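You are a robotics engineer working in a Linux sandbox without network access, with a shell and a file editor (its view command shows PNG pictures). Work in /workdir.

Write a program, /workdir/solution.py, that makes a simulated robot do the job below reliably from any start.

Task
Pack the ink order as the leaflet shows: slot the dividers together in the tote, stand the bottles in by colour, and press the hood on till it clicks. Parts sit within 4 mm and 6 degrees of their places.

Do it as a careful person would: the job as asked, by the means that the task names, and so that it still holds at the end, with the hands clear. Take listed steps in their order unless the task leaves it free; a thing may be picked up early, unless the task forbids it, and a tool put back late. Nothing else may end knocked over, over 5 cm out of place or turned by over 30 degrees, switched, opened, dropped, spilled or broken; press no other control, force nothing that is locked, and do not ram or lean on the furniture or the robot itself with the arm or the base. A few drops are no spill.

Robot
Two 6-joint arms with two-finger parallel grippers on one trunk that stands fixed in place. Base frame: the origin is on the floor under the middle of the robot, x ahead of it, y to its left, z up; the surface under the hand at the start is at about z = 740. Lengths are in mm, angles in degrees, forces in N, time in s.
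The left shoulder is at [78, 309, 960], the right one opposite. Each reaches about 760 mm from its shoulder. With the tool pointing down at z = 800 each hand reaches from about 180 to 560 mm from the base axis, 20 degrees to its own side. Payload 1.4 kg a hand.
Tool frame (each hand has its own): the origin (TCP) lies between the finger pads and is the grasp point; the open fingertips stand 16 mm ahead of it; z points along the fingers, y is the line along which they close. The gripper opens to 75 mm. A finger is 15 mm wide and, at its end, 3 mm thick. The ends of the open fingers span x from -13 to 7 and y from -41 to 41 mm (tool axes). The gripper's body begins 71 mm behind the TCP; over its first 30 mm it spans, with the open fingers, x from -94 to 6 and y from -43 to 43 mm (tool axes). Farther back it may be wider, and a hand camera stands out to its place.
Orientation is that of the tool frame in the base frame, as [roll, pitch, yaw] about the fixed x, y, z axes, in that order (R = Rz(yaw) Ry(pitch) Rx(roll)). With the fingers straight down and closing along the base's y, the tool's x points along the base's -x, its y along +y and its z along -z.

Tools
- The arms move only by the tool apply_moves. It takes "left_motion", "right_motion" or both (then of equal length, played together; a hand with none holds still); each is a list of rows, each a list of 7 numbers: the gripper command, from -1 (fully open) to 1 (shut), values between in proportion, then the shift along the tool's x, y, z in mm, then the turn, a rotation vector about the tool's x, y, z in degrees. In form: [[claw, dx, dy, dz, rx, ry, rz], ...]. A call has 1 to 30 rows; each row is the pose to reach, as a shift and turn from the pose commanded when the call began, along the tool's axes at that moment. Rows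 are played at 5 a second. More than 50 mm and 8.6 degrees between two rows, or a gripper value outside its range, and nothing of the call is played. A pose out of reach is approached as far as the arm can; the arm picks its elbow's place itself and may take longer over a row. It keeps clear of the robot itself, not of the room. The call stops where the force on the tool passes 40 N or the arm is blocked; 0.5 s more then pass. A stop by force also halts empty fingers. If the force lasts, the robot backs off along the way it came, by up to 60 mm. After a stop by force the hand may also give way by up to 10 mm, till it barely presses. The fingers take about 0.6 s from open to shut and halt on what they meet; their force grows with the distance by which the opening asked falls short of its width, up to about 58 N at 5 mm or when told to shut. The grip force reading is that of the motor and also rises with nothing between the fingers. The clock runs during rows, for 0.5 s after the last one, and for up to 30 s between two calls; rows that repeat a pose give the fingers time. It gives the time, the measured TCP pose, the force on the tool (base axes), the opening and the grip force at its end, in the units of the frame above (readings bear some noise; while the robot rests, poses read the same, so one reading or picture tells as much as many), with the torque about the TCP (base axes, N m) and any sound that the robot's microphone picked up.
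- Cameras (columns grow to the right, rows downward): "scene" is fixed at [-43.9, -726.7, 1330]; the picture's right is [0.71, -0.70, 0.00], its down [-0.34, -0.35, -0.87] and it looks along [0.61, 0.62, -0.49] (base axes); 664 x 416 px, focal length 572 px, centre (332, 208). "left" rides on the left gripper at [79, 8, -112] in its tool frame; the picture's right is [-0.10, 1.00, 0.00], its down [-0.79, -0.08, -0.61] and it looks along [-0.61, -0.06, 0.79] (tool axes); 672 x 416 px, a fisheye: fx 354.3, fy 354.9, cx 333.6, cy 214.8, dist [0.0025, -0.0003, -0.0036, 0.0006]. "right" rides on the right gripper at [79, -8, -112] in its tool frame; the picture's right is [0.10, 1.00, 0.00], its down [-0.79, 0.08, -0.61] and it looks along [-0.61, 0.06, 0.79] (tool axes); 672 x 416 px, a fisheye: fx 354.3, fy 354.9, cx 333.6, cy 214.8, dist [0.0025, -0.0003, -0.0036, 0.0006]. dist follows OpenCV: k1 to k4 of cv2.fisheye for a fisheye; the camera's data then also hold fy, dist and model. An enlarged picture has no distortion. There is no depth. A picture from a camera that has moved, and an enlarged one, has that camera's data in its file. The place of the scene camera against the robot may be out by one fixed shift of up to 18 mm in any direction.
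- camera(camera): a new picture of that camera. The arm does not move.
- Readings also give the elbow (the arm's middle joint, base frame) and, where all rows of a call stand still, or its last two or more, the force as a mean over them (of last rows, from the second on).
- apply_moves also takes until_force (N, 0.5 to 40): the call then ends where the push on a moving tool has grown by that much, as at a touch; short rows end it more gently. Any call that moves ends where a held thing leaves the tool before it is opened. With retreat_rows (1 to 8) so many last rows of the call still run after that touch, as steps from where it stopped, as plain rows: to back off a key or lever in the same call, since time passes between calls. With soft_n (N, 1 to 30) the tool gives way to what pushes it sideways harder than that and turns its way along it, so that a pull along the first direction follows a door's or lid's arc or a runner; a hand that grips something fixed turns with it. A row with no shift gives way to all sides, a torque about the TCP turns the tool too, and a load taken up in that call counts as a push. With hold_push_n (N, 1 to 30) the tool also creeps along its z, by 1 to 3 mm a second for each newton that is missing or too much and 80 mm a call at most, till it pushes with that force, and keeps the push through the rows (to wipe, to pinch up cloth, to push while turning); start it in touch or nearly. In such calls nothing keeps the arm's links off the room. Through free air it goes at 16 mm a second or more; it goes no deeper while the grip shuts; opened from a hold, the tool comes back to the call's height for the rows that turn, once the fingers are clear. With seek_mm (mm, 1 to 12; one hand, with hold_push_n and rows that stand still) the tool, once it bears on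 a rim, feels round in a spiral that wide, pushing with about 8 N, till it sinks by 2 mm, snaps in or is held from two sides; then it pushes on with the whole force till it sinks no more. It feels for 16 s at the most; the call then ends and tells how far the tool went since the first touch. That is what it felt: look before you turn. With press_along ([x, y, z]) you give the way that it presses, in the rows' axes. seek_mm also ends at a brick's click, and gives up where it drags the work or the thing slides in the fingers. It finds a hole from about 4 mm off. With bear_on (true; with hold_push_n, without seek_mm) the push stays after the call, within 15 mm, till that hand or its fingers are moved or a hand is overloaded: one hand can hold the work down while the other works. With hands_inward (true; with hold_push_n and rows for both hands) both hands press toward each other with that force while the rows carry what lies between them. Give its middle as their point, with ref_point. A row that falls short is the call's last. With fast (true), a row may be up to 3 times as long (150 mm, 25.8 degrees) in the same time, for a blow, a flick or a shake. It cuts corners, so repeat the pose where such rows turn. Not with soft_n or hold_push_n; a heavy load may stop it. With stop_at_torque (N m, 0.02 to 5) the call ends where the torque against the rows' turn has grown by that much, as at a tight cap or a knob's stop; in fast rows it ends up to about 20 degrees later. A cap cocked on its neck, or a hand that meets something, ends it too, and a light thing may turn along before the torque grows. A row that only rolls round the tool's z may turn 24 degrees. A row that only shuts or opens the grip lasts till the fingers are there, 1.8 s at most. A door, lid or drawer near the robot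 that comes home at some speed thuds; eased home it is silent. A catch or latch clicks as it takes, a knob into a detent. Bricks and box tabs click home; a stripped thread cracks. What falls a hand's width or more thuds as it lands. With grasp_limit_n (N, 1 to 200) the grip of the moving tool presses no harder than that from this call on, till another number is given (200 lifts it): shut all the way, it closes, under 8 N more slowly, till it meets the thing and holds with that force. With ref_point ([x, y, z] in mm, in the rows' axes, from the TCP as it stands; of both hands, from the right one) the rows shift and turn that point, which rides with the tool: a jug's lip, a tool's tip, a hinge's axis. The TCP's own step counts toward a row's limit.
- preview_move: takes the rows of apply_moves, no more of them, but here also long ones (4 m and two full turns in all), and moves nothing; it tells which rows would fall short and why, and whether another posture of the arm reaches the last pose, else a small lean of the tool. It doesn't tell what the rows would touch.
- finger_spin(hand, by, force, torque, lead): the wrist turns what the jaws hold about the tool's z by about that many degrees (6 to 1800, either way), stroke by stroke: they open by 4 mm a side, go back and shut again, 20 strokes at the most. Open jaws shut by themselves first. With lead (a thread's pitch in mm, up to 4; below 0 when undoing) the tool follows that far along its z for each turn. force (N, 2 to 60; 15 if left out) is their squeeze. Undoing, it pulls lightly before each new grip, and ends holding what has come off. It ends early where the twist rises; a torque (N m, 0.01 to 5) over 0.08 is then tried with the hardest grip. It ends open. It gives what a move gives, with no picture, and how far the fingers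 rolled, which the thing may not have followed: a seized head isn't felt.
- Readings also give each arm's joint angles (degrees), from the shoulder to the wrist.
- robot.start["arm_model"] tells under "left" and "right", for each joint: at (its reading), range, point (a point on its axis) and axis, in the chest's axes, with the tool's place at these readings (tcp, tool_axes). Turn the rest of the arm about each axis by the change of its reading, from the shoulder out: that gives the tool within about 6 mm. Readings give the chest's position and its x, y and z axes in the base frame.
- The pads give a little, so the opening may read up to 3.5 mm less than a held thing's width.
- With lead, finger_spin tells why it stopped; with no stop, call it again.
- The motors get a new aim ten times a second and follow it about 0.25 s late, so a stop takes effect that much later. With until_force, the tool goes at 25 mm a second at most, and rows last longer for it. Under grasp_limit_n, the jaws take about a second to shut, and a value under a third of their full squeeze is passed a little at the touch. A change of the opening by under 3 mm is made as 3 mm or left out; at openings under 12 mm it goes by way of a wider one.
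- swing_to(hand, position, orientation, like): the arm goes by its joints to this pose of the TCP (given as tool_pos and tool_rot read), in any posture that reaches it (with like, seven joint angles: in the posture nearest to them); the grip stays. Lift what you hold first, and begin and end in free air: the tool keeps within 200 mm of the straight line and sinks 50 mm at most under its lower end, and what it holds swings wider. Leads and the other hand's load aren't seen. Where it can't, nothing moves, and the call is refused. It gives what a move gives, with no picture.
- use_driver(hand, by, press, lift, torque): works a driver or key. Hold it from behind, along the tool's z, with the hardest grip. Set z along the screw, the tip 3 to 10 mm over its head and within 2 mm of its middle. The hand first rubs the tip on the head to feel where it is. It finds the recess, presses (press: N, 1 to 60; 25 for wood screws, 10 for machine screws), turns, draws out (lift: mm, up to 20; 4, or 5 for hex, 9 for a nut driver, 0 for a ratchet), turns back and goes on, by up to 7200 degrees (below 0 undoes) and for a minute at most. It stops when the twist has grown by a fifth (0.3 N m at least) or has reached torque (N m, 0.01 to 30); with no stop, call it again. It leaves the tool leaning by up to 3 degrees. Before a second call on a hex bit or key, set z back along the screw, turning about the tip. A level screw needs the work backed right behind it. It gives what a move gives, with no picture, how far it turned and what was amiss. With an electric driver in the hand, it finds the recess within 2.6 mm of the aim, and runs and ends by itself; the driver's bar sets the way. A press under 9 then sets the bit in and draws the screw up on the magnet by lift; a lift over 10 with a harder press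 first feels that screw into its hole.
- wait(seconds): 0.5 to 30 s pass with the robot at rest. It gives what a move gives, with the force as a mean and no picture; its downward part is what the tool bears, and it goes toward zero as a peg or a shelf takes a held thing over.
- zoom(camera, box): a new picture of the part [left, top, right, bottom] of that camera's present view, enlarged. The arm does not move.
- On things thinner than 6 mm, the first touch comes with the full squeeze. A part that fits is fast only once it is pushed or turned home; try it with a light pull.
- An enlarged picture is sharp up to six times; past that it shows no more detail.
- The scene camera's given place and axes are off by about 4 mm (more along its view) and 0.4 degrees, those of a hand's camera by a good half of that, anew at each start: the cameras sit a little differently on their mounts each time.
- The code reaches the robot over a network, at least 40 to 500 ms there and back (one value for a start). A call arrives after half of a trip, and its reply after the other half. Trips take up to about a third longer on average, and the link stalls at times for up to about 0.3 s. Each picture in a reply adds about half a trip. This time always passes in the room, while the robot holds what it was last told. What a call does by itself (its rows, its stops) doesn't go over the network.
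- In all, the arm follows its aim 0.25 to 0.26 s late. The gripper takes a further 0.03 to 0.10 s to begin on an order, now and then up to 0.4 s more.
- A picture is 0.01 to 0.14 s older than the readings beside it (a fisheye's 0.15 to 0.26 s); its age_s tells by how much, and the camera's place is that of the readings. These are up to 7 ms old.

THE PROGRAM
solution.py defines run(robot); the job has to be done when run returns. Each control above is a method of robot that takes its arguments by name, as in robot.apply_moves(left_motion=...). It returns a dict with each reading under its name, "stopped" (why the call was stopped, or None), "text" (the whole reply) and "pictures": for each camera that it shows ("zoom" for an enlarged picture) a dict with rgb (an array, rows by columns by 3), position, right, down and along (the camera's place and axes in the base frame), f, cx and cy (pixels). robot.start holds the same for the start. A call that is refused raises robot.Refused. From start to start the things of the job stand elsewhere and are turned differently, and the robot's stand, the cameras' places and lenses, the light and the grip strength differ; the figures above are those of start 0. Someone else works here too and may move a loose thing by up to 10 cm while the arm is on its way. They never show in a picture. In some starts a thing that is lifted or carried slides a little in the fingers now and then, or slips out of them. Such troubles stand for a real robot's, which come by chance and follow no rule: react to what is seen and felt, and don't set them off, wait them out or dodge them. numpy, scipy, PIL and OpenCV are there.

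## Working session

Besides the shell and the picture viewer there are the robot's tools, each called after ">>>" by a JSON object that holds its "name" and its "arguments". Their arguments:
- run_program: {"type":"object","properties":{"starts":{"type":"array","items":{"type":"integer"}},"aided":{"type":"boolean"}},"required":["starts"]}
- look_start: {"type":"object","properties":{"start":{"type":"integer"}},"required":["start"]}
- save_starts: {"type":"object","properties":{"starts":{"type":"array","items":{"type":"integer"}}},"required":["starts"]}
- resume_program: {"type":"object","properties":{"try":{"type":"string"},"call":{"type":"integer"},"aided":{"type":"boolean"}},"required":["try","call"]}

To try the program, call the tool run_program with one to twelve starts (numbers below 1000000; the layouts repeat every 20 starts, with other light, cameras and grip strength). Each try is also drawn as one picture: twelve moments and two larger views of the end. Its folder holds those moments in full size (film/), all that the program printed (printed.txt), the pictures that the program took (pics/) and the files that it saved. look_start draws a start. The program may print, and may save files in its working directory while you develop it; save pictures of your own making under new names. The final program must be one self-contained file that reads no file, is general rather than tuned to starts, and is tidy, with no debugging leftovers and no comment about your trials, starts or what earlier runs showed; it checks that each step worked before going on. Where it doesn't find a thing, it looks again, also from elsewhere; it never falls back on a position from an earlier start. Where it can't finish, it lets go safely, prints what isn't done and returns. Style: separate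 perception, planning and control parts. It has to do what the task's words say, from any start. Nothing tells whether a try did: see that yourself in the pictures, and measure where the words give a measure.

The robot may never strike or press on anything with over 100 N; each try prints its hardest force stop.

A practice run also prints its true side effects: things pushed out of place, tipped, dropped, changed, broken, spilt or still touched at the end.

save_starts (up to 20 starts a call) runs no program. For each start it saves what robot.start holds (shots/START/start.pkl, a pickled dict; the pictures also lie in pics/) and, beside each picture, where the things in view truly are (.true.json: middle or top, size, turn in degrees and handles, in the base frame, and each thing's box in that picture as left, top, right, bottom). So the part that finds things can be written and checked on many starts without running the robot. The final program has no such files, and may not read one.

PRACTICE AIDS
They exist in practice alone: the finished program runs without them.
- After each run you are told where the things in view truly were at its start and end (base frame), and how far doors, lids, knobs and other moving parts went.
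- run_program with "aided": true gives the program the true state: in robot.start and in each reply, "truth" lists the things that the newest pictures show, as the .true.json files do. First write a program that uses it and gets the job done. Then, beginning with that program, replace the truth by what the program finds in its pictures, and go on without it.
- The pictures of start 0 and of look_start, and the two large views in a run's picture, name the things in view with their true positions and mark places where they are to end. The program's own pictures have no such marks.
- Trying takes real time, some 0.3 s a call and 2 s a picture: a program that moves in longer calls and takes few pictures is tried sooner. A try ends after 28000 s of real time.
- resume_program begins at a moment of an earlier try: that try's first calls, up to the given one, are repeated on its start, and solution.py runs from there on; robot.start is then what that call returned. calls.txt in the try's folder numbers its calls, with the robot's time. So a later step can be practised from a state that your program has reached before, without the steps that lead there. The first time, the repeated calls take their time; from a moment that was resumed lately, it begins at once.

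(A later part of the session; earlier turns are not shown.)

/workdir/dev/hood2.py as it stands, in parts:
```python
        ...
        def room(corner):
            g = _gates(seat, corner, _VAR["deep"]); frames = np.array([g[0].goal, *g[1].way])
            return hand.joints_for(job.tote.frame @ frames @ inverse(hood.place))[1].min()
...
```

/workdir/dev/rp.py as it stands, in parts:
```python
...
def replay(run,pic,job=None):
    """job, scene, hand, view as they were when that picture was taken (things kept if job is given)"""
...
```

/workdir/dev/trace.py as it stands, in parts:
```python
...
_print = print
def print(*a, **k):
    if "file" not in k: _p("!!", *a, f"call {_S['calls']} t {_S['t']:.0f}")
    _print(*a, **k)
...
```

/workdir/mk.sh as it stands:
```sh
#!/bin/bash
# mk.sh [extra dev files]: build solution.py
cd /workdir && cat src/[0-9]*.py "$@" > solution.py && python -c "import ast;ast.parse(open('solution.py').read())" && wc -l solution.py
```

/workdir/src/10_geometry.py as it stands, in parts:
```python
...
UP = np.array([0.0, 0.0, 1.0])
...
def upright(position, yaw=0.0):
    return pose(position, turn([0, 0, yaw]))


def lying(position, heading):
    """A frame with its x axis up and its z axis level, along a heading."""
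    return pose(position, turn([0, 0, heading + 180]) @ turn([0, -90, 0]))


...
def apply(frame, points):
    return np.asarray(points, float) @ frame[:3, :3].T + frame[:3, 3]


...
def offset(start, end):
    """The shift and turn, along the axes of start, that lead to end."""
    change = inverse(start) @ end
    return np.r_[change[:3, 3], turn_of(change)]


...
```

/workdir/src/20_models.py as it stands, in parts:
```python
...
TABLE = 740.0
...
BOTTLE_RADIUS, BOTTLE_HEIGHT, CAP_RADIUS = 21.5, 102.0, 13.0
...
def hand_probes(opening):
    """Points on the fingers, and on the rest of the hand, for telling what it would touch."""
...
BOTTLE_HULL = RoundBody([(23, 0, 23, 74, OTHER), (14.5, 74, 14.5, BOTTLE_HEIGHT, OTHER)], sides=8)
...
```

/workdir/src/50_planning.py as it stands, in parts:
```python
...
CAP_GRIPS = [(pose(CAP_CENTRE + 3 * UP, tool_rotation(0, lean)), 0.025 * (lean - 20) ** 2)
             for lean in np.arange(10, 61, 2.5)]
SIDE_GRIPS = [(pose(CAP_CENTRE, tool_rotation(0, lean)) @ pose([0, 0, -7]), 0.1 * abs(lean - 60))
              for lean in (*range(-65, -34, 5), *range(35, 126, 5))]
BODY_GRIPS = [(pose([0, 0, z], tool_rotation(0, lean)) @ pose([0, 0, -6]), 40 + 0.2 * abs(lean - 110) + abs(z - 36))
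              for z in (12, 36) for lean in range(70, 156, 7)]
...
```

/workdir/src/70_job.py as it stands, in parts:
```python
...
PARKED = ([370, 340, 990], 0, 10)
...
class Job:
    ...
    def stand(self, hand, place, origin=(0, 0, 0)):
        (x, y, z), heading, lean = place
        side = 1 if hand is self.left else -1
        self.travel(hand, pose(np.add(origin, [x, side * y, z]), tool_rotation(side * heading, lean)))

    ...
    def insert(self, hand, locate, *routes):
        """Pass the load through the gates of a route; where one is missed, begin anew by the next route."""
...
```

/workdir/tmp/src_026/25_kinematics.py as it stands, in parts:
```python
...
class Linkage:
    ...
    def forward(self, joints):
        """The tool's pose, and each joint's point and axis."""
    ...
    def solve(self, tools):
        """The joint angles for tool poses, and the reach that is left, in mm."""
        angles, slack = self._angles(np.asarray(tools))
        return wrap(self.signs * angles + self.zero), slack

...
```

View /workdir/runs/030_start110/film.png

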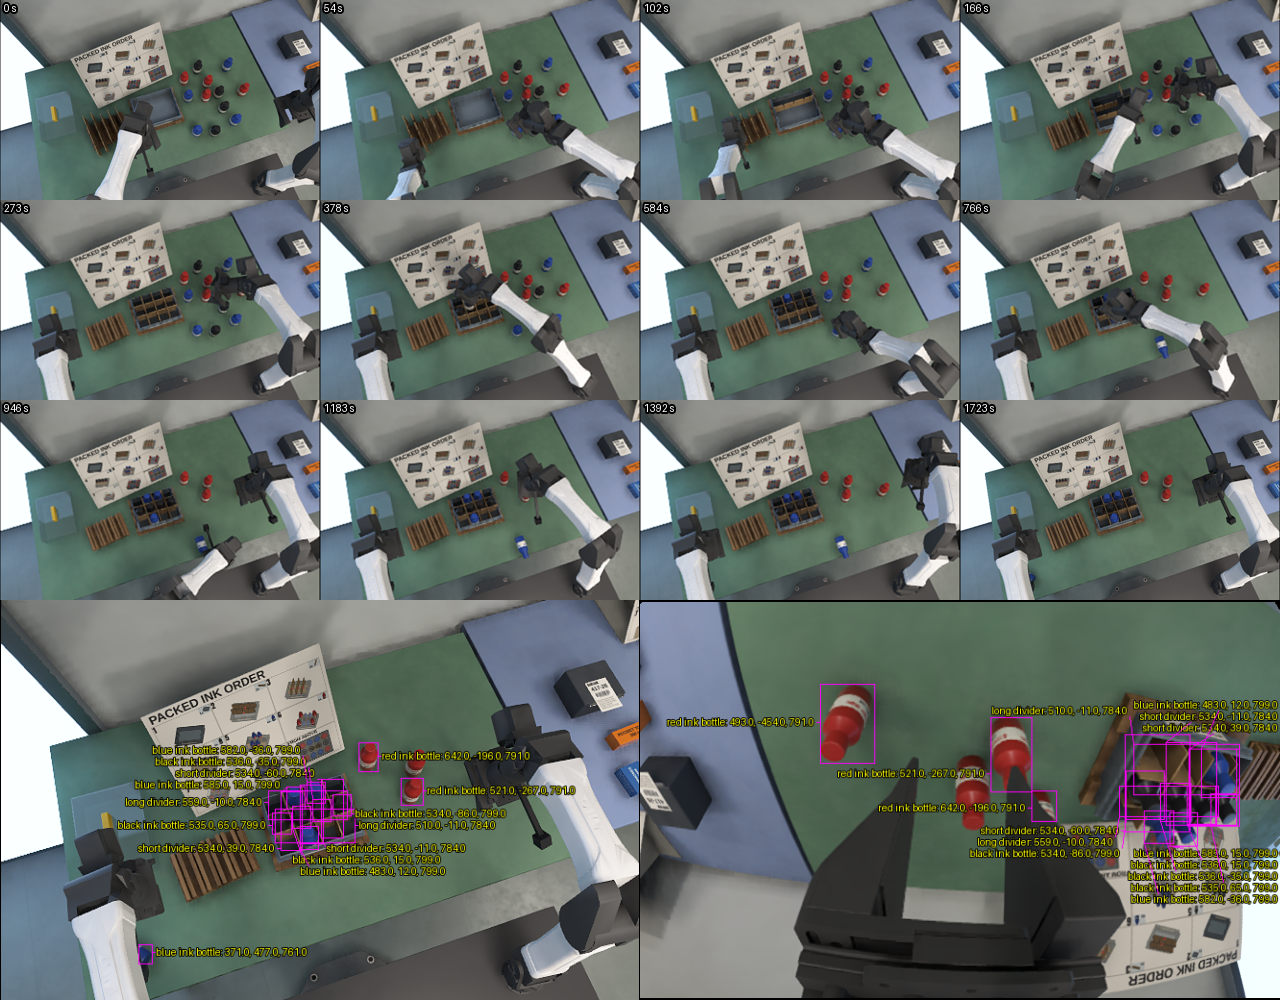

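```bash
cd /workdir; sed -n '1398,1436p;1564,1595p;2382,2460p' runs/030_start110/log.txt | cut -c1-200
```

```text
 plan plan_raising blue bottle left g-7 lean80 cost99 from[335 -160] to[360 -196 740] tilt0
== take_bottle blue bottle call 479 t 814
    play right c480 t827 n25 dq[-43.87 -21.93 -1.16 52.95 0.94 -5.10] lag[-0.20 -0.46 -0.54 0.70 0.15 -0.16] b74 z253.5 F[1 1 -1] w40.0 
    play left c482 t838 n55 dq[79.45 40.11 -18.34 -15.75 9.94 -90.93] lag[5.21 3.29 -1.57 -1.33 1.05 -5.54] b57 z84.3 F[-1 1 0] w38.0  left hand out of reach, approached as far as the arm can: row 17 
    look left pic218 f301
      fit rack s0.71 n132 d[-8.0 5.9 -11.0 0.4 -0.4 1.0] 0.1s
    play left c484 t839 n8 dq[0.16 0.03 -0.13 0.28 -0.06 0.20] lag[4.24 3.66 -3.16 -0.44 0.94 -5.95] b57 z84.3 F[-0 2 1] w38.0  left hand out of reach, approached as far as the arm can: row 1 (row 1: 
   step want[4.11 2.90 -2.61 -0.00 0.46 -5.45] got[0.16 0.03 -0.13 0.28 -0.06 0.20]
    look left pic219 f301
      fit rack s0.70 n134 d[0.7 0.9 0.2 0.5 -0.6 0.1] 0.1s
    play left c486 t840 n8 dq[0.15 0.01 -0.10 0.27 -0.06 0.21] lag[4.24 3.64 -3.17 -0.44 0.94 -5.95] b57 z84.3 F[-0 2 0] w38.0  left hand out of reach, approached as far as the arm can: row 1 (row 1: 
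   step want[4.10 2.86 -2.59 -0.00 0.46 -5.45] got[0.15 0.01 -0.10 0.27 -0.06 0.21]
    look left pic220 f301
      fit rack s0.70 n134 d[0.9 0.7 -0.0 0.5 -0.5 0.1] 0.1s
  steer False left[-32.3 22.1 6.4 0.3 0.3 10.2]
    play left c488 t842 n9 dq[0.16 0.04 -0.16 0.30 -0.06 0.23] lag[4.05 8.40 -1.54 -5.63 0.99 -6.72] b57 z84.3 F[-0 1 0] w38.0  left hand out of reach, approached as far as the arm can: row 1 (row 1: 
    look left pic221 f301
      fit rack s0.69 n134 d[0.8 0.8 0.1 0.4 -0.5 0.1] 0.1s
    play left c490 t843 n10 dq[0.16 0.02 -0.13 0.30 -0.06 0.24] lag[4.20 7.41 -0.02 -6.80 0.95 -6.04] b57 z84.2 F[-0 2 1] w38.0  left hand out of reach, approached as far as the arm can: row 1 (row 1:
   step want[4.07 6.64 -0.00 -5.91 0.47 -5.52] got[0.16 0.02 -0.13 0.30 -0.06 0.24]
    look left pic222 f301
      fit rack s0.70 n134 d[1.0 0.8 0.0 0.4 -0.6 0.1] 0.1s
    play left c492 t844 n10 dq[0.16 0.03 -0.14 0.31 -0.06 0.24] lag[4.20 7.41 -0.01 -6.81 0.95 -6.05] b57 z84.2 F[-1 1 0] w38.0  left hand out of reach, approached as far as the arm can: row 1 (row 1:
   step want[4.06 6.65 -0.00 -5.91 0.46 -5.51] got[0.16 0.03 -0.14 0.31 -0.06 0.24]
    look left pic223 f301
      fit rack s0.69 n134 d[0.8 0.6 0.1 0.4 -0.6 0.1] 0.1s
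    play left c494 t846 n10 dq[0.16 0.06 -0.13 0.26 -0.06 0.25] lag[4.19 7.37 -0.03 -6.75 0.95 -6.06] b57 z83.9 F[0 3 1] w38.0  left hand out of reach, approached as far as the arm can: row 1 (row 1: 
   step want[4.05 6.63 -0.00 -5.90 0.46 -5.51] got[0.16 0.06 -0.13 0.26 -0.06 0.25]
    look left pic224 f301
      fit rack s0.70 n134 d[0.8 0.7 -0.0 0.4 -0.5 0.1] 0.1s
  steer False left[-38.5 20.7 45.3 0.3 0.3 10.2]
    play left c496 t848 n2 dq[0.18 0.19 -0.33 0.29 -0.07 0.18] lag[-0.02 -0.19 0.23 -0.03 0.01 0.08] b57 z83.4 F[0 2 1] w0.0 
    play left c497 t849 n2 dq[0.01 0.24 -0.41 0.18 0.00 0.01] lag[-0.03 -0.43 0.65 -0.21 0.01 0.07] b57 z83.3 F[0 1 0] w38.0 
!! Setback with the blue bottles: the fingers did not close on the blue bottle. call 497 t 849
    play left c498 t852 n8 dq[0.22 -2.53 -9.76 12.55 0.15 -0.04] lag[-0.25 -1.73 -0.82 1.08 -0.12 0.05] b47 z145.2 F[0 1 -0] w38.0 
== let_go call 498 t 852
    play left c501 t864 n52 dq[-79.63 -37.46 28.57 2.74 -10.15 91.09] lag[-0.27 -0.68 0.32 0.10 -0.37 0.42] b76 z250.5 F[1 -0 2] w38.0 
== survey_bottles call 501 t 864
    play right c502 t866 n6 dq[1.08 6.12 -8.29 -0.80 -0.76 1.27] lag[0.18 0.63 -0.69 -0.28 -0.39 0.12] b66 z259.3 F[-2 0 -1] w40.0 
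 plan plan_raising blue bottle left g-7 lean95 cost122 from[334 -160] to[324 440 762] tilt90
== take_bottle blue bottle call 517 t 912
    play right c518 t924 n17 dq[-31.57 -19.63 22.89 7.09 -2.33 -10.79] lag[-0.18 -0.63 0.62 0.07 -0.23 -0.08] b76 z251.9 F[2 0 0] w40.0 
    play left c520 t937 n55 dq[79.47 45.46 -29.44 -6.49 -3.93 -101.20] lag[0.23 0.72 -0.26 0.05 -0.16 -0.58] b47 z72.1 F[1 0 -0] w38.0 
    look left pic233 f301
      fit rack s0.60 n163 d[-5.9 7.6 -11.3 -0.0 -0.6 1.2] 0.1s
    play left c522 t939 n3 dq[-1.46 -0.00 -0.16 -0.82 0.53 -1.44] lag[-0.10 0.00 0.08 -0.24 0.24 -0.07] b47 z73.4 F[-1 2 1] w38.0 
   step want[-0.91 -0.00 -0.00 -0.62 0.26 -1.14] got[-1.46 -0.00 -0.16 -0.82 0.53 -1.44]
    look left pic234 f301
      fit rack s0.64 n164 d[-0.3 -1.9 -2.9 -0.3 -0.1 0.0] 0.1s
  steer True left[-3.0 1.1 0.2 2.2 -1.2 0.0]
    play left c524 t940 n6 dq[0.36 2.59 -3.24 2.17 -0.19 0.13] lag[0.22 4.06 1.63 -3.94 -0.57 -0.06] b43 z65.7 F[-1 4 0] w38.0  left hand out of reach, approached as far as the arm can: row 2 (row 2: 
    look left pic235 f301
      fit rack s0.61 n163 d[0.7 0.9 2.5 -0.2 -0.4 0.0] 0.1s
    play left c526 t941 n6 dq[0.13 0.06 -0.16 0.24 -0.01 0.16] lag[-0.09 4.55 0.07 -2.79 -1.31 -0.13] b43 z65.9 F[-1 2 0] w38.0  left hand out of reach, approached as far as the arm can: row 1 (row 1:
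   step want[-0.00 3.82 -0.00 -2.16 -0.95 -0.00] got[0.13 0.06 -0.16 0.24 -0.01 0.16]
    look left pic236 f301
      fit rack s0.62 n164 d[0.9 -0.2 0.1 -0.2 -0.5 0.1] 0.1s
    play left c528 t943 n6 dq[0.13 0.07 -0.17 0.25 -0.01 0.17] lag[-0.09 4.56 0.08 -2.80 -1.31 -0.13] b43 z65.9 F[-0 1 1] w38.0  left hand out of reach, approached as far as the arm can: row 1 (row 1:
   step want[-0.00 3.83 -0.00 -2.16 -0.95 -0.00] got[0.13 0.07 -0.17 0.25 -0.01 0.17]
    look left pic237 f301
      fit rack s0.62 n164 d[0.5 -0.4 -0.0 -0.2 -0.4 0.0] 0.1s
    play left c530 t944 n6 dq[0.12 -0.04 0.05 0.06 -0.05 0.16] lag[-0.08 4.66 -0.14 -2.61 -1.25 -0.13] b44 z65.9 F[-0 2 -1] w38.0  left hand out of reach, approached as far as the arm can: row 1 (row 
   step want[-0.00 3.82 -0.00 -2.15 -0.93 -0.00] got[0.12 -0.04 0.05 0.06 -0.05 0.16]
    look left pic238 f301
      fit rack s0.62 n163 d[0.5 -0.3 0.0 -0.2 -0.4 0.0] 0.1s
  steer False left[-0.8 -0.7 32.5 0.9 -0.6 -0.1]
    play left c532 t946 n2 dq[0.11 -0.10 0.12 -0.22 -0.17 0.16] lag[0.01 0.03 -0.03 0.27 0.12 -0.01] b44 z66.0 F[-0 -1 1] w0.0 
    play left c533 t947 n2 dq[0.02 0.11 -0.20 0.17 0.04 0.02] lag[-0.01 -0.09 0.18 0.08 0.08 -0.03] b43 z65.9 F[0 1 0] w38.0 
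!! Setback with the blue bottles: the fingers did not close on the blue bottle. call 533 t 947
    play left c534 t950 n10 dq[-0.07 -0.58 -17.17 18.38 -0.17 -0.19] lag[0.11 0.24 -0.87 0.61 0.19 0.22] b26 z145.8 F[-1 1 -0] w38.0 
== let_go call 534 t 950
 plan plan_raising blue bottle left g-6 lean70 cost193 from[336 -160] to[324 440 762] tilt90
== take_bottle blue bottle call 701 t 1405
    play right c702 t1419 n17 dq[-31.00 -19.37 22.51 6.62 -2.14 -10.47] lag[-0.62 -0.79 0.69 0.19 -0.45 -0.50] b75 z251.1 F[2 0 1] w40.0 
    play left c704 t1431 n55 dq[80.93 44.72 -20.04 -22.09 20.30 -100.13] lag[0.26 0.74 -0.60 0.01 0.35 -0.70] b56 z67.4 F[-1 2 1] w58.0 
    look left pic305 f301
      fit rack s0.65 n143 d[-9.5 6.5 -10.2 0.3 -0.5 1.4] 0.1s
    play left c706 t1433 n3 dq[-1.04 0.02 -1.47 0.33 0.00 -1.27] lag[-0.38 0.05 -0.28 -0.30 0.03 -0.69] b55 z74.4 F[-1 2 -0] w58.0 
   step want[-0.81 -0.00 -1.17 -0.00 -0.00 -1.54] got[-1.04 0.02 -1.47 0.33 0.00 -1.27]
    look left pic306 f301
      fit rack s0.68 n142 d[-0.5 -1.5 -2.5 -0.2 -0.4 0.1] 0.1s
  steer True left[-0.4 0.9 0.4 1.1 -0.6 0.5]
    play left c708 t1436 n6 dq[0.18 5.15 0.05 -3.94 -0.22 -0.17] lag[-0.22 0.96 -0.22 0.23 -0.30 -0.14] b55 z31.9 F[0 1 1] w58.0 
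    look left pic307 f301
      fit rack s0.63 n109 d[-0.1 0.8 0.2 -0.3 0.4 0.0] 0.1s
  steer True left[0.8 1.2 -1.5 0.1 -0.1 -0.3]
    play left c710 t1438 n2 dq[0.12 0.13 -0.10 0.26 -0.25 0.18] lag[-0.22 0.75 -0.00 0.04 -0.15 -0.20] b54 z30.8 F[-1 -0 1] w40.1 
== take_bottle done: blue bottle in tote frame [-179.1 -157.4 28.1 -127.2 0.3 127.2] base [348.1 -166.0 768.1]
    play left c711 t1441 n13 dq[0.04 -7.48 -11.55 20.67 0.01 -0.15] lag[-0.08 -1.80 -0.36 -0.27 0.03 -0.00] b43 z138.9 F[0 -0 -2] w40.1 
== set_down call 711 t 1441
!! Setback with the blue bottles: the blue bottle slipped out of the fingers. call 713 t 1454
    play left c714 t1457 n10 dq[0.02 -8.48 -6.98 13.34 -0.07 0.10] lag[-0.11 -0.58 -1.01 1.02 -0.07 -0.38] b54 z153.0 F[0 0 -1] w0.0 
== let_go call 714 t 1457
    play left c716 t1462 n19 dq[26.51 -35.12 21.42 -16.13 3.12 -17.24] lag[0.26 -1.13 0.72 -0.52 0.35 -0.59] b75 z251.4 F[2 1 1] w0.0 
== survey_bottles call 716 t 1462
    play right c717 t1464 n6 dq[0.89 6.33 -9.25 -1.37 -0.17 0.93] lag[-0.33 -0.27 0.27 -0.12 -0.71 -0.21] b66 z257.9 F[-1 -0 -1] w40.0 
    look right pic308 f301
      fit tote s0.67 n1102 d[-2.7 1.4 -3.4 -0.4 -0.1 0.5] 0.8s
      fit rack s0.76 n154 d[1.7 -0.1 -0.6 0.2 -0.3 0.0] 0.0s
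      fit rack s0.73 n157 d[0.8 -0.3 -0.6 -0.1 -0.3 0.0] 0.0s
      fit rack s0.75 n146 d[4.9 0.1 -1.3 0.2 -0.2 0.0] 0.0s
      fit rack s0.19 n163 d[-2.5 -3.3 0.1 -0.0 -0.0 -0.1] 0.0s
      fit rack s0.11 n157 d[1.4 3.5 -0.3 0.1 -0.1 0.1] 0.0s
      fit rack s0.18 n163 d[-0.5 -0.4 -0.0 -0.0 -0.0 -0.0] 0.0s
      fit rack s0.17 n175 d[1.4 -0.3 0.6 0.0 -0.1 0.0] 0.0s
      fit rack s0.37 n169 d[2.6 5.2 -0.0 -0.0 -0.0 0.2] 0.0s
      fit rack s0.13 n165 d[-1.9 -0.0 -0.7 0.0 -0.0 -0.1] 0.0s
      fit rack s0.17 n158 d[2.7 4.4 -0.3 0.0 -0.1 0.1] 0.0s
      fit rack s0.18 n114 d[-0.6 -3.7 -0.4 0.1 0.0 -0.1] 0.0s
      fit rack s0.28 n163 d[4.5 1.0 1.1 0.2 0.2 -0.0] 0.0s
      fit rack s0.12 n22 d[0.2 3.4 -1.3 3.8 -0.0 -0.0] 0.0s
      fit rack s0.00 n0 d[-0.2 5.1 -2.0 -2.4 -0.0 -0.0] 0.0s
      fit rack s0.34 n46 d[0.2 -2.1 -0.8 5.7 -0.0 0.0] 0.0s
      fit rack s0.12 n54 d[-0.8 1.5 -5.3 0.6 -0.1 0.0] 0.0s
      fit rack s0.00 n5 d[0.0 0.0 0.0 0.0 0.0 0.0] 0.0s
      fit rack s0.00 n1 d[1.0 -6.5 -2.7 -2.4 -0.1 0.0] 0.0s
  bottles red[638 -193] red[513 -264] red[485 -452] red[581 -300] 11
    play right c719 t1470 n9 dq[1.27 18.30 -22.33 -4.31 -0.14 0.79] lag[0.01 -0.45 1.20 -0.59 -0.69 0.14] b44 z245.3 F[-1 1 1] w40.0 
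    look right pic309 f301
      fit tote s0.69 n453 d[0.8 -0.1 0.5 -0.0 -0.1 0.1] 0.4s
      fit rack s0.68 n142 d[1.0 -0.4 0.8 0.3 -0.4 -0.0] 0.0s
      fit rack s0.73 n156 d[4.2 -0.1 -0.3 0.2 -0.4 -0.0] 0.0s
      fit rack s0.76 n165 d[3.5 3.5 -1.1 0.2 -0.3 0.1] 0.0s
      fit rack s0.62 n134 d[0.1 -0.0 2.2 -0.6 -0.4 -0.0] 0.0s
      fit rack s0.26 n174 d[1.1 3.5 0.3 0.0 0.0 0.1] 0.0s
      fit rack s0.11 n157 d[1.4 -0.2 -0.4 -0.0 0.0 -0.0] 0.0s
      fit rack s0.16 n153 d[1.1 3.2 -0.7 -0.2 -0.1 0.1] 0.0s
      fit rack s0.14 n162 d[-0.5 -1.6 0.6 -0.1 0.2 -0.0] 0.0s
      fit rack s0.15 n161 d[-1.1 -0.1 0.1 0.0 -0.0 0.0] 0.0s
  bottles red[513 -265] red[580 -300] red[635 -193] red[484 -452] 11
    play right c721 t1475 n14 dq[-18.03 -8.15 8.22 8.83 -12.61 -41.50] lag[-0.66 -1.77 1.42 0.01 -0.67 -0.76] b52 z258.7 F[1 -0 1] w40.0 
    look right pic310 f301
      fit tote s0.66 n1149 d[1.6 -0.5 3.8 0.2 -0.3 -0.6] 1.2s
      fit rack s0.74 n144 d[1.3 0.6 -0.8 0.3 -0.4 0.0] 0.0s
      fit rack s0.76 n165 d[2.1 5.0 -1.5 0.3 -0.3 0.1] 0.0s
      fit rack s0.26 n159 d[0.7 4.6 -0.3 0.0 0.0 0.1] 0.0s
      fit rack s0.18 n164 d[0.8 0.1 -0.3 0.0 0.1 0.0] 0.0s
      fit rack s0.19 n166 d[0.7 -0.7 -0.1 0.1 0.0 -0.0] 0.0s
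      fit rack s0.20 n122 d[7.1 -1.0 -0.0 0.1 0.1 -0.1] 0.0s
      fit rack s0.23 n168 d[-1.2 -3.1 -1.3 0.1 0.2 -0.1] 0.0s
      fit rack s0.26 n51 d[0.2 -2.8 2.3 3.7 0.0 0.0] 0.0s
      fit rack s0.10 n43 d[0.3 1.9 -3.3 -0.7 -0.0 -0.0] 0.0s
      fit rack s0.26 n51 d[0.2 -3.8 -1.3 3.2 0.0 0.0] 0.0s
      fit rack s0.24 n33 d[-0.1 3.3 -3.3 -4.9 -0.0 -0.0] 0.0s
      fit rack s0.30 n124 d[-0.4 -0.4 -2.2 0.3 0.0 0.0] 0.0s
      fit rack s0.11 n138 d[0.6 0.6 -4.4 2.5 -0.1 0.0] 0.0s
      fit rack s0.20 n125 d[-0.0 -0.4 -1.7 1.2 -0.0 0.0] 0.0s
      fit rack s0.07 n155 d[-0.7 1.5 2.2 -0.3 0.0 -0.0] 0.0s
  bottles red[580 -300] red[635 -193] red[485 -452] red[514 -263] 11
    play right c723 t1484 n23 dq[38.62 -6.22 8.41 -6.36 23.79 75.45] lag[0.38 -1.74 1.17 -0.50 0.48 0.65] b61 z258.5 F[2 0 1] w40.0 
```

```bash
cd /workdir; grep -h "out of reach" runs/030_start110/log.txt | sed 's/.*left hand out/left hand out/' | cut -c1-400 | sed -n '1,3p;9,10p'; grep -c "out of reach" runs/0{28,30}_start*/log.txt; cat src/25_kinematics.py; sed -n 1,154p src/20_models.py
```

```text
left hand out of reach, approached as far as the arm can: row 17 (row 17: the arm would meet the robot's body; short by 12.0 mm and 3.0 degrees)
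left hand out of reach, approached as far as the arm can: row 1 (row 1: the arm would meet the robot's body; short by 9.0 mm and 2.0 degrees)
left hand out of reach, approached as far as the arm can: row 1 (row 1: the arm would meet the robot's body; short by 9.0 mm and 2.0 degrees)
left hand out of reach, approached as far as the arm can: row 1 (row 1: the arm would meet the robot's body; short by 13.0 mm and 1.0 degrees)
left hand out of reach, approached as far as the arm can: row 1 (row 1: the arm would meet the robot's body; short by 13.0 mm and 1.0 degrees)
runs/028_start80/log.txt:0
runs/028_start81/log.txt:0
runs/028_start82/log.txt:0
runs/028_start83/log.txt:0
runs/028_start84/log.txt:0
runs/028_start85/log.txt:24
runs/028_start86/log.txt:0
runs/028_start87/log.txt:0
runs/028_start88/log.txt:0
runs/028_start89/log.txt:0
runs/028_start95/log.txt:0
runs/028_start99/log.txt:0
runs/030_start101/log.txt:0
runs/030_start103/log.txt:0
runs/030_start105/log.txt:0
runs/030_start106/log.txt:0
runs/030_start108/log.txt:0
runs/030_start110/log.txt:36
runs/030_start111/log.txt:0
runs/030_start112/log.txt:0
runs/030_start113/log.txt:0
runs/030_start114/log.txt:0
runs/030_start117/log.txt:0
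runs/030_start119/log.txt:0


# =============================================================================
# The arms' kinematics.
# =============================================================================

class Linkage:
    """One arm: a swivel, three parallel joints, a sideways wrist joint and a roll."""

    def __init__(self, start, side):
        model = start["arm_model"][side]
        used = np.linalg.norm(model["axis"], axis=1) > 0.5
        self.at, self.limits = np.array(model["at"])[used], np.array(model["range"])[used]
        self.points = np.array(model["point"])[used] + start["chest position"]
        self.axes = unit(np.array(model["axis"])[used])
        self.tool = pose(np.add(model["tcp"], start["chest position"]), nearest_rotation(model["tool_axes"]))
        _, shoulder, elbow, pitch, swing, roll = self.points
        wrist = roll + self.axes[5] * ((swing - roll) @ self.axes[5])
        self.wrist = apply(inverse(self.tool), wrist)
        self.lengths = np.linalg.norm(np.diff([shoulder, elbow, pitch, wrist], axis=0), axis=1)
        angles = self._angles(self.tool)[0]
        self.signs = np.sign(wrap(self._angles(self.forward(self.at + 1)[0])[0] - angles))
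        self.zero = self.at - self.signs * angles

    def forward(self, joints):
        """The tool's pose, and each joint's point and axis."""
        frame, points, axes = np.eye(4), [], []
        for point, axis, change in zip(self.points, self.axes, joints - self.at):
            points.append(apply(frame, point))
            axes.append(frame[:3, :3] @ axis)
            rotation = turn(axis * change)
            frame = frame @ pose(point - rotation @ point, rotation)
        return frame @ self.tool, np.array(points), np.array(axes)

    def _angles(self, tools):
        upper, lower, hand = self.lengths
        x, z = tools[..., :3, 0], tools[..., :3, 2]
        wrist = tools[..., :3, :3] @ self.wrist + tools[..., :3, 3]
        out = unit((wrist - self.points[0]) * [1, 1, 0])
        left = np.cross(UP, out)
        link = unit(z - left * np.sum(z * left, -1, keepdims=True))
        span = wrist - hand * link - self.points[1, 2] * UP - self.points[0] * [1, 1, 0]
        ahead = np.sum(span * out, -1) - np.hypot(*(self.points[1] - self.points[0])[:2])
        far = np.hypot(ahead, span[..., 2])
        bend = np.arccos(np.clip((far ** 2 - upper ** 2 - lower ** 2) / (2 * upper * lower), -1, 1))
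        shoulder = np.arctan2(ahead, span[..., 2]) - np.arctan2(lower * np.sin(bend),
                                                                upper + lower * np.cos(bend))
        pitch = np.pi / 2 - np.arctan2(link[..., 2], np.sum(link * out, -1))
        across = np.cross(link, left)
        angles = [np.arctan2(out[..., 1], out[..., 0]), shoulder, bend, pitch - shoulder - bend,
                  np.arcsin(np.sum(z * left, -1)),
                  np.arctan2(np.sum(np.cross(x, across) * z, -1), -np.sum(x * across, -1))]
        return np.degrees(np.stack(angles, -1)), upper + lower - far

    def solve(self, tools):
        """The joint angles for tool poses, and the reach that is left, in mm."""
        angles, slack = self._angles(np.asarray(tools))
        return wrap(self.signs * angles + self.zero), slack

    def room(self, joints):
        """The degrees left to the nearest joint limit, or to a nearly straight elbow."""
        to_limit = np.minimum(joints - self.limits[:, 0], self.limits[:, 1] - joints).min(-1)
        return np.minimum(2 * (to_limit - 1.5), joints[..., 2] - self.zero[2] - 19)


# =============================================================================
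# The shapes of the things and of the hand.
# =============================================================================

OTHER, HAND, PLASTIC, WOOD, CARD, LABEL, BLACK, BLUE, RED, YELLOW, PLAIN, GLASS = range(12)

TABLE = 740.0
TOTE_INSIDE, TOTE_OUTSIDE = (74.5, 99.5), (77.55, 102.55)   # half sizes; its y axis is the long one
TOTE_FLOOR, TOTE_RIM, TOTE_FLANGE = 7.6, 61.9, 49.2
PITCH = 50.0                    # from cell to cell
LONG, SHORT, DIVIDER_HEIGHT = 197.0, 147.0, 72.0
DIVIDER_TOP = TOTE_FLOOR + DIVIDER_HEIGHT
RACK_FLOOR, RACK_PITCH, RACK_BARS = 6.0, 38.0, 24.0
BOTTLE_RADIUS, BOTTLE_HEIGHT, CAP_RADIUS = 21.5, 102.0, 13.0
HOOD_SIZE = (105.5, 80.5, 67.5)     # half length, half width, height
HANDLE_SIZE, HANDLE_CENTRE = (34.8, 8.0, 12.8), (0, 0, 80.8)    # half sizes
CAP_CENTRE = (0, 0, BOTTLE_HEIGHT - 9)
FULL_OPENING = 75.0
# Sections of a finger in the tool frame: z, x from, x to, thickness.
FINGER = np.array([(16, -8.9, 4.9, 2.9), (0, -19.6, 5.6, 4.4), (-30, -55, 5.5, 14.2), (-58, -95, 6, 23)])
FINGERTIP = np.array([1.0, 0.0, 16.0])     # where the shut fingers bear when they press


def tote_body():
    """The tote, over the origin on the table."""
    (a, b), wall = TOTE_INSIDE, TOTE_OUTSIDE[0] - TOTE_INSIDE[0]
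    solids = [block((-a - wall, a + wall), (-b - wall, b + wall), (4.5, TOTE_FLOOR), PLASTIC),
              block((-a - wall - 0.2, -a - wall), (-60.1, 60.1), (13.5, 37.5), LABEL)]
    section = [(0, TOTE_FLOOR), (wall, TOTE_FLOOR), (wall, 58.85), (0.8, TOTE_RIM), (0, TOTE_RIM)]
    rib = [(2, TOTE_FLOOR), (5.25, TOTE_FLOOR), (5.25, 61.1), (4.95, 61.1), (2, 55.8)]
    flange = (TOTE_FLANGE - 4.6, TOTE_FLANGE)
    for s in (-1, 1):
        solids += [
            Solid([(s * (a + d), e * (b + d), z) for d, z in section for e in (-1, 1)], PLASTIC),
            Solid([(e * (a + d), s * (b + d), z) for d, z in section for e in (-1, 1)], PLASTIC),
            block((s * (a + wall), s * (a + 9)), (-b - wall, b + wall), flange, PLASTIC),
            block((-a - 9, a + 9), (s * (b + wall), s * (b + 9)), flange, PLASTIC)]
        for e in (-1, 1):
            solids += [Solid([(e * PITCH / 2 + k * d, s * y, z) for d, z in rib for y in (b, b - 6)],
                             PLASTIC) for k in (-1, 1)]
    return Body(solids)


def nest_body():
    """The wooden nest, in which the tote has about a millimetre of play."""
    solids = [block((-94.35, 94.35), (-119.3, 119.3), (0, 4.5), WOOD)]
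    for e, s in itertools.product((-1, 1), repeat=2):
        solids += [block((e * 94.35, e * 78.85), (s * 103.8, s * 69.7), (4.5, 17.2), WOOD),
                   block((e * 94.35, e * 44.75), (s * 119.3, s * 103.8), (4.5, 17.2), WOOD)]
    return Body(solids)


def divider_body(length):
    """A divider along x, standing on the origin: long with slots up, short with slots down."""
    slots = (-PITCH, 0, PITCH) if length == LONG else (-PITCH / 2, PITCH / 2)
    cuts, root, top = [-length / 2, *slots, length / 2], 35.3, DIVIDER_HEIGHT

    def flank(x, side):
        if x not in slots:
            return [(x, root), (x, top)]
        return [(x + 2 * side, root), (x + 2 * side, top - 6.2), (x + 5 * side, top)]

    faces = [[(x, z) for x in (cuts[0], cuts[-1]) for z in (0, root)]]
    faces += [flank(left, 1) + flank(right, -1) for left, right in zip(cuts, cuts[1:])]
    return Body([Solid([(x, y, z if length == LONG else top - z) for x, z in face for y in (-1.5, 1.5)],
                       CARD) for face in faces])


def rack_body():
    """The empty rack, standing on the origin; its grooves run along x."""
    solids = [block((-61, 61), (-95, 95), (0, RACK_FLOOR), WOOD)]
    solids += [block((-60, 60), (y + 2 * s, y + 12 * s), (RACK_FLOOR, RACK_BARS), WOOD)
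               for y in RACK_PITCH * np.arange(-2, 3) for s in (-1, 1)]
    return Body(solids)


def bottle_body(colour):
    """A bottle as it looks: rounded corners and gloss take a little off its upper part."""
    return RoundBody([(21.5, 0.3, 21.5, 24.6, PLAIN), (21.75, 24.6, 21.75, 49.6, LABEL),
                      (21.2, 49.6, 20.8, 68, colour), (20.8, 68, 9.2, 82, colour),
                      (12.6, 82, 11.7, 101.9, colour)])


def hood_body(walls):
    """The hood along x, standing on the origin, or its handle alone."""
    a, b, top = HOOD_SIZE
    return RoundedBlock(HANDLE_CENTRE, HANDLE_SIZE, 3.3, YELLOW,
                        [block((-a, a), (-b, b), (0, top), GLASS)] * walls)


def hand_body(opening, margin=0.0):
    """Fingers, body and wrist in the tool frame, grown by a margin."""
    half, m = opening / 2, margin
    wide = max(43, half + 24) + m
    sections = (FINGER + [[m, 0, 0, 0], [0] * 4, [0] * 4, [0] * 4]).tolist()
    solids = [block((-95 - m, 7 + m), (-wide, wide), (-92, -56 + m), HAND, False),
              block((-86, -14 + m), (-30 - m, 30 + m), (-200, -92), HAND, False)]
    for s in (-1, 1):
        solids += [Solid([(x, s * y, z) for z, x0, x1, thick in pair
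                          for x in (x0 - m, x1 + m) for y in (half - m, half + thick + m)], HAND, False)
                   for pair in zip(sections, sections[1:])]
    return Body(solids)


def fingertips_body():
    """The ends of the fully open fingers, for finding them in the hand's own picture."""
    return Body([Solid([(x, s * y, z) for z, x0, x1, thick in FINGER[:2] for x in (x0, x1)
                        for y in (FULL_OPENING / 2, FULL_OPENING / 2 + thick)], PLAIN) for s in (-1, 1)])


def hand_probes(opening):
    """Points on the fingers, and on the rest of the hand, for telling what it would touch."""
    half, wide = opening / 2, max(43, opening / 2 + 24)
    fingers = [(x, s * y, z) for z in (16, 8, 0, -8, -18, -30, -44) for s in (-1, 1)
               for x0, x1, thick in [[np.interp(-z, -FINGER[:, 0], FINGER[:, k]) for k in (1, 2, 3)]]
               for x in np.linspace(x0, x1, 3) for y in (half, half + thick)]
    rest = [(x, y, z) for x in (-95, -60, -25, 7) for y in np.linspace(-wide, wide, 5) for z in (-58, -92)]
    rest += list(itertools.product((73, 88, 102), (-20, 0, 20), (-137, -123, -109)))
    rest += [(x, 0, -123) for x in (15, 35, 55)]
    rest += [(-44 + 38 * np.cos(a), 38 * np.sin(a), z) for a in np.arange(6) * np.pi / 3
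             for z in (-130, -180, -240)]
    return np.array(fingers), np.array(rest, float)


TOTE, NEST, RACK = tote_body(), nest_body(), rack_body()
DIVIDERS = {length: divider_body(length) for length in (LONG, SHORT)}
BOTTLES = {colour: bottle_body(colour) for colour in (BLACK, BLUE, RED)}
COLOUR_NAMES = {BLACK: "black", BLUE: "blue", RED: "red"}
BOTTLE_TOP = np.array([(r * np.cos(a), r * np.sin(a), z) for a in np.arange(8) * np.pi / 4
                       for r, z in ((10, BOTTLE_HEIGHT), (18, 71))])
BOTTLE_FLANKS = np.array([(0, s * y, z) for s in (-1, 0, 1)
                          for y, z in ((18, 4), (18, 25), (18, 45), (18, 66), (10, 84), (10, 99))])
CELLS = {BLACK: [(0, y * PITCH, TOTE_FLOOR) for y in (-1.5, -0.5, 0.5, 1.5)],
         BLUE: [(x * PITCH, y * PITCH, TOTE_FLOOR) for x in (-1, 1) for y in (-0.5, 0.5)],
         RED: [(x * PITCH, y * PITCH, TOTE_FLOOR) for x in (-1, 1) for y in (-1.5, 1.5)]}
ALL_CELLS = list(itertools.chain(*CELLS.values()))
DIVIDER_SEATS = ([(upright([x, 0, TOTE_FLOOR], -90), LONG) for x in (PITCH / 2, -PITCH / 2)]
                 + [(upright([0, y, TOTE_FLOOR]), SHORT) for y in (-PITCH, 0, PITCH)])
RACK_LENGTHS = (SHORT, SHORT, SHORT, LONG, LONG)
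RACK_PLACES = [pose([0, RACK_PITCH * (i - 2), RACK_FLOOR]) for i in range(5)]
HOOD, HANDLE = hood_body(walls=True), hood_body(walls=False)
HOOD_SEAT = upright([0, 0, TOTE_FLANGE], -90)
BOTTLE_HULL = RoundBody([(23, 0, 23, 74, OTHER), (14.5, 74, 14.5, BOTTLE_HEIGHT, OTHER)], sides=8)
TOTE_HULL = Body(
    [block((-95, 95), (-120, 120), (0, 18), OTHER)]
    + [block((74.5 * s, 83.5 * s), (-108.5, 108.5), (0, TOTE_RIM), OTHER) for s in (-1, 1)]
    + [block((-83.5, 83.5), (93.5 * s, 108.5 * s), (0, TOTE_RIM), OTHER) for s in (-1, 1)])
RACK_HULL = Body([block((-61, 61), (-95, 95), (0, RACK_BARS), OTHER)])
TRUNK_HULL = Body([block((-200, 115), (-450, 450), (0, 960), OTHER)])
# The room that the leaflet may take up, in the tote's frame.
LEAFLET_HULL = Body([Solid([(x, y, z) for x, z in ((125, 0), (215, 270), (400, 0), (400, 270))
                            for y in (-240, 240)], OTHER)])
```

```bash
cd /workdir; export OMP_NUM_THREADS=1; cat dev/rp.py; cat > tmp/t1.py <<'E'
import sys; sys.path.insert(0,'dev')
from rp import *
import rp
np.set_printoptions(precision=0, suppress=True, linewidth=200)
for run,pics in (("030_start110",(218,224,233,238,307)),):
  for p in pics:
    job,sc,hand,view = replay(run,p)
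    T,pts,ax=hand.linkage.forward(hand.joints)
    f,r=hand_probes(hand.opening); R=apply(T,r)
    print(p,hand.side,hand.joints,'tcp',T[:3,3],'x',(T[:3,0]*100),'z',T[:3,2]*100)
    print('   joints pts',pts[1:].tolist().__repr__()[:0],*pts[1:],'wrist',apply(T,hand.linkage.wrist))
    i=np.argsort(R[:,0])[:3]; print('   min x probes',R[i],r[i])
E
python tmp/t1.py; grep -h "out of reach" runs/028_start85/log.txt | sed 's/.*hand out/hand out/' | cut -c1-200 | sort | uniq -c | sort -rn | head -5; grep -n -B3 "out of reach" runs/028_start85/log.txt | grep look | head -4
```

```text
import sys;sys.path.insert(0,'/workdir/dev')
from dl import *
class _R: pass
_C={}
def _load(run):
    if run not in _C:
        d='/workdir/runs/'+run
        _C[run]=pickle.load(open(d+'/snap.pkl','rb'))+(sorted(glob.glob(d+'/pics/*_zoom.png'),key=lambda f:int(f.split('/')[-1].split('_')[0])),)
    return _C[run]
def picture(run,pic):
    f=_load(run)[3][pic-1];p=json.load(open(f[:-4]+'.json'));p['rgb']=cv2.imread(f)[:,:,::-1];return View(p)
def replay(run,pic,job=None):
    """job, scene, hand, view as they were when that picture was taken (things kept if job is given)"""
    snaps,start,pics,_=_load(run);side,s=snaps[pic];new=job is None
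    if new:
        r=_R();r.start={**start,'pictures':pics};job=Job(r)
    sc=job.scene;c=sc.calibration;c.state,c.doubt,c.last=s['state'].copy(),s['doubt'].copy(),dict(s['last'])
    for k,h in s['hands'].items(): vars(sc.hands[k]).update(h)
    for name,colour,place,kind,di in s['things'] if new else ():
        t=sc.dividers[di] if di is not None else sc.rack if name=='rack' else sc.hood if name=='hood' else new_bottle(colour,place)
        t.place=place;t.holder={None:None,'tote':sc.tote,'rack':sc.rack,**sc.hands}[kind];sc.add(t)
        if kind in sc.hands: sc.hands[kind].load=t
    return job,sc,sc.hands[side],picture(run,pic)
def show(sc): return ' '.join(b.name[:3]+'~'*int(is_lying(b.frame))+str(np.round(b.middle[:2]).astype(int)) for b in sc.bottles())
218 left [  73.   50.   71.   53.  100. -102.] tcp [ 273. -153.  828.] x [98. 10. 20.] z [ 20.  -4. -98.]
   joints pts  [ 66. 281. 960.] [ 124.   88. 1131.] [ 194. -143. 1056.] [ 208. -188.  986.] [ 203. -151.  948.] wrist [ 196. -150.  982.]
   min x probes [[ 144. -150. 1047.]
 [ 156. -153.  988.]
 [ 158. -115.  897.]] [[ -82.    0. -240.]
 [ -82.    0. -180.]
 [ -95.  -43.  -92.]]
224 left [  73.   50.   71.   53.  100. -102.] tcp [ 272. -153.  827.] x [98.  9. 20.] z [ 20.  -4. -98.]
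   joints pts  [ 66. 281. 960.] [ 124.   87. 1130.] [ 194. -143. 1055.] [ 207. -188.  986.] [ 203. -152.  947.] wrist [ 196. -150.  982.]
   min x probes [[ 144. -151. 1046.]
 [ 156. -153.  988.]
 [ 157. -115.  896.]] [[ -82.    0. -240.]
 [ -82.    0. -180.]
 [ -95.  -43.  -92.]]
233 left [  73.   55.   60.   62.   86. -112.] tcp [ 237. -179.  816.] x [99. -9. -5.] z [  -5.   -6. -100.]
   joints pts  [ 66. 281. 960.] [ 129.   73. 1110.] [ 201. -163. 1058.] [ 214. -203.  985.] [ 200. -167.  949.] wrist [ 202. -166.  984.]
   min x probes [[ 142. -209.  881.]
 [ 144. -208.  915.]
 [ 144. -188.  879.]] [[-95.  43. -58.]
 [-95.  43. -92.]
 [-95.  22. -58.]]
238 left [  72.   58.   57.   63.   87. -114.] tcp [ 251. -181.  810.] x [ 99. -10.  -4.] z [  -5.   -5. -100.]
   joints pts  [ 66. 281. 960.] [ 136.   69. 1101.] [ 214. -166. 1051.] [ 227. -206.  979.] [ 213. -170.  942.] wrist [ 215. -169.  977.]
   min x probes [[ 155. -212.  874.]
 [ 157. -210.  908.]
 [ 157. -190.  872.]] [[-95.  43. -58.]
 [-95.  43. -92.]
 [-95.  22. -58.]]
307 left [  73.   60.   68.   43.  110. -113.] tcp [ 302. -180.  776.] x [92. -8. 38.] z [ 37.  -4. -93.]
   joints pts  [ 66. 281. 960.] [ 131.   61. 1092.] [ 196. -158.  987.] [ 211. -207.  920.] [ 213. -171.  881.] wrist [ 200. -169.  914.]
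   min x probes [[ 137. -163.  968.]
 [ 152. -198.  975.]
 [ 157. -132.  974.]] [[ -82.    0. -240.]
 [ -63.   33. -240.]
 [ -63.  -33. -240.]]
      7 hand out of reach, approached as far as the arm can: row 1 (row 1: the arm would meet the robot's body; short by 6.0 mm and 1.0 degrees)
      4 hand out of reach, approached as far as the arm can: row 1 (row 1: the arm would meet the robot's body; short by 7.0 mm and 1.0 degrees)
      3 hand out of reach, approached as far as the arm can: row 1 (row 1: the arm would meet the robot's body; short by 8.0 mm and 1.0 degrees)
      2 hand out of reach, approached as far as the arm can: row 1 (row 1: the arm would meet the robot's body; short by 5.0 mm and 1.0 degrees)
      2 hand out of reach, approached as far as the arm can: row 1 (row 1: the arm would meet the robot's body; short by 4.0 mm and 1.0 degrees)
1426-    look right pic212 f301
1430-    look right pic213 f301
1434-    look right pic214 f301
1438-    look right pic215 f301
```

```bash
cd /workdir; cat > dev/body.py <<'E'

# ---- dev: map the robot's body with previews ----
def _run(robot):
    job = Job(robot); rng = np.random.default_rng(int(abs(robot.start["left_tool_pos"][0] * 977)) % 100000); out = []
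    for h in job.hands: job.stand(h, PARKED)
    grips = SIDE_GRIPS + BODY_GRIPS
    while len(out) < 450:
        h = job.hands[rng.integers(2)]
        spot = np.array([rng.uniform(220, 400), rng.uniform(-520, 520), TABLE + BOTTLE_RADIUS + rng.choice([0, 0, 0, 50, 120])])
        if rng.random() < 0.75:
            fr = lying(spot, rng.uniform(0, 360)) @ upright(-BOTTLE_HULL.middle, rng.choice([0, 180]) + rng.uniform(-36, 36))
            tool = fr @ grips[rng.integers(len(grips))][0]
        else:
            tool = upright(spot - BOTTLE_RADIUS * UP, rng.uniform(-180, 180)) @ (CAP_GRIPS + SIDE_GRIPS)[rng.integers(len(CAP_GRIPS + SIDE_GRIPS))][0]
        q, slack = h.linkage.solve(tool)
        if min(slack, h.linkage.room(q)) < 1: continue
        P = apply(tool, np.vstack(hand_probes(40)))
        if P[:, 2].min() < TABLE or (P[:, 0].min() > 215 and abs(q[0]) < 60): continue
        path = h.joints + np.outer(1 - (1 - np.linspace(0, 1, 25)[1:]) ** 1.7, q - h.joints)
        rows = [[0.0, *map(float, offset(h.aim, h.linkage.forward(j)[0]))] for j in path]
        try: text = robot.preview_move(**{h.side + "_motion": rows})["text"]
        except robot.Refused as e: text = "refused " + str(e)
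        out.append((h.side, path, text))
    _pk.dump(out, open("body.pkl", "wb"))
    for o in out[:8]: _print(o[2][:300].replace("\n", " | "))
E
./mk.sh dev/trace.py dev/body.py
```

```text
2489 solution.py
```

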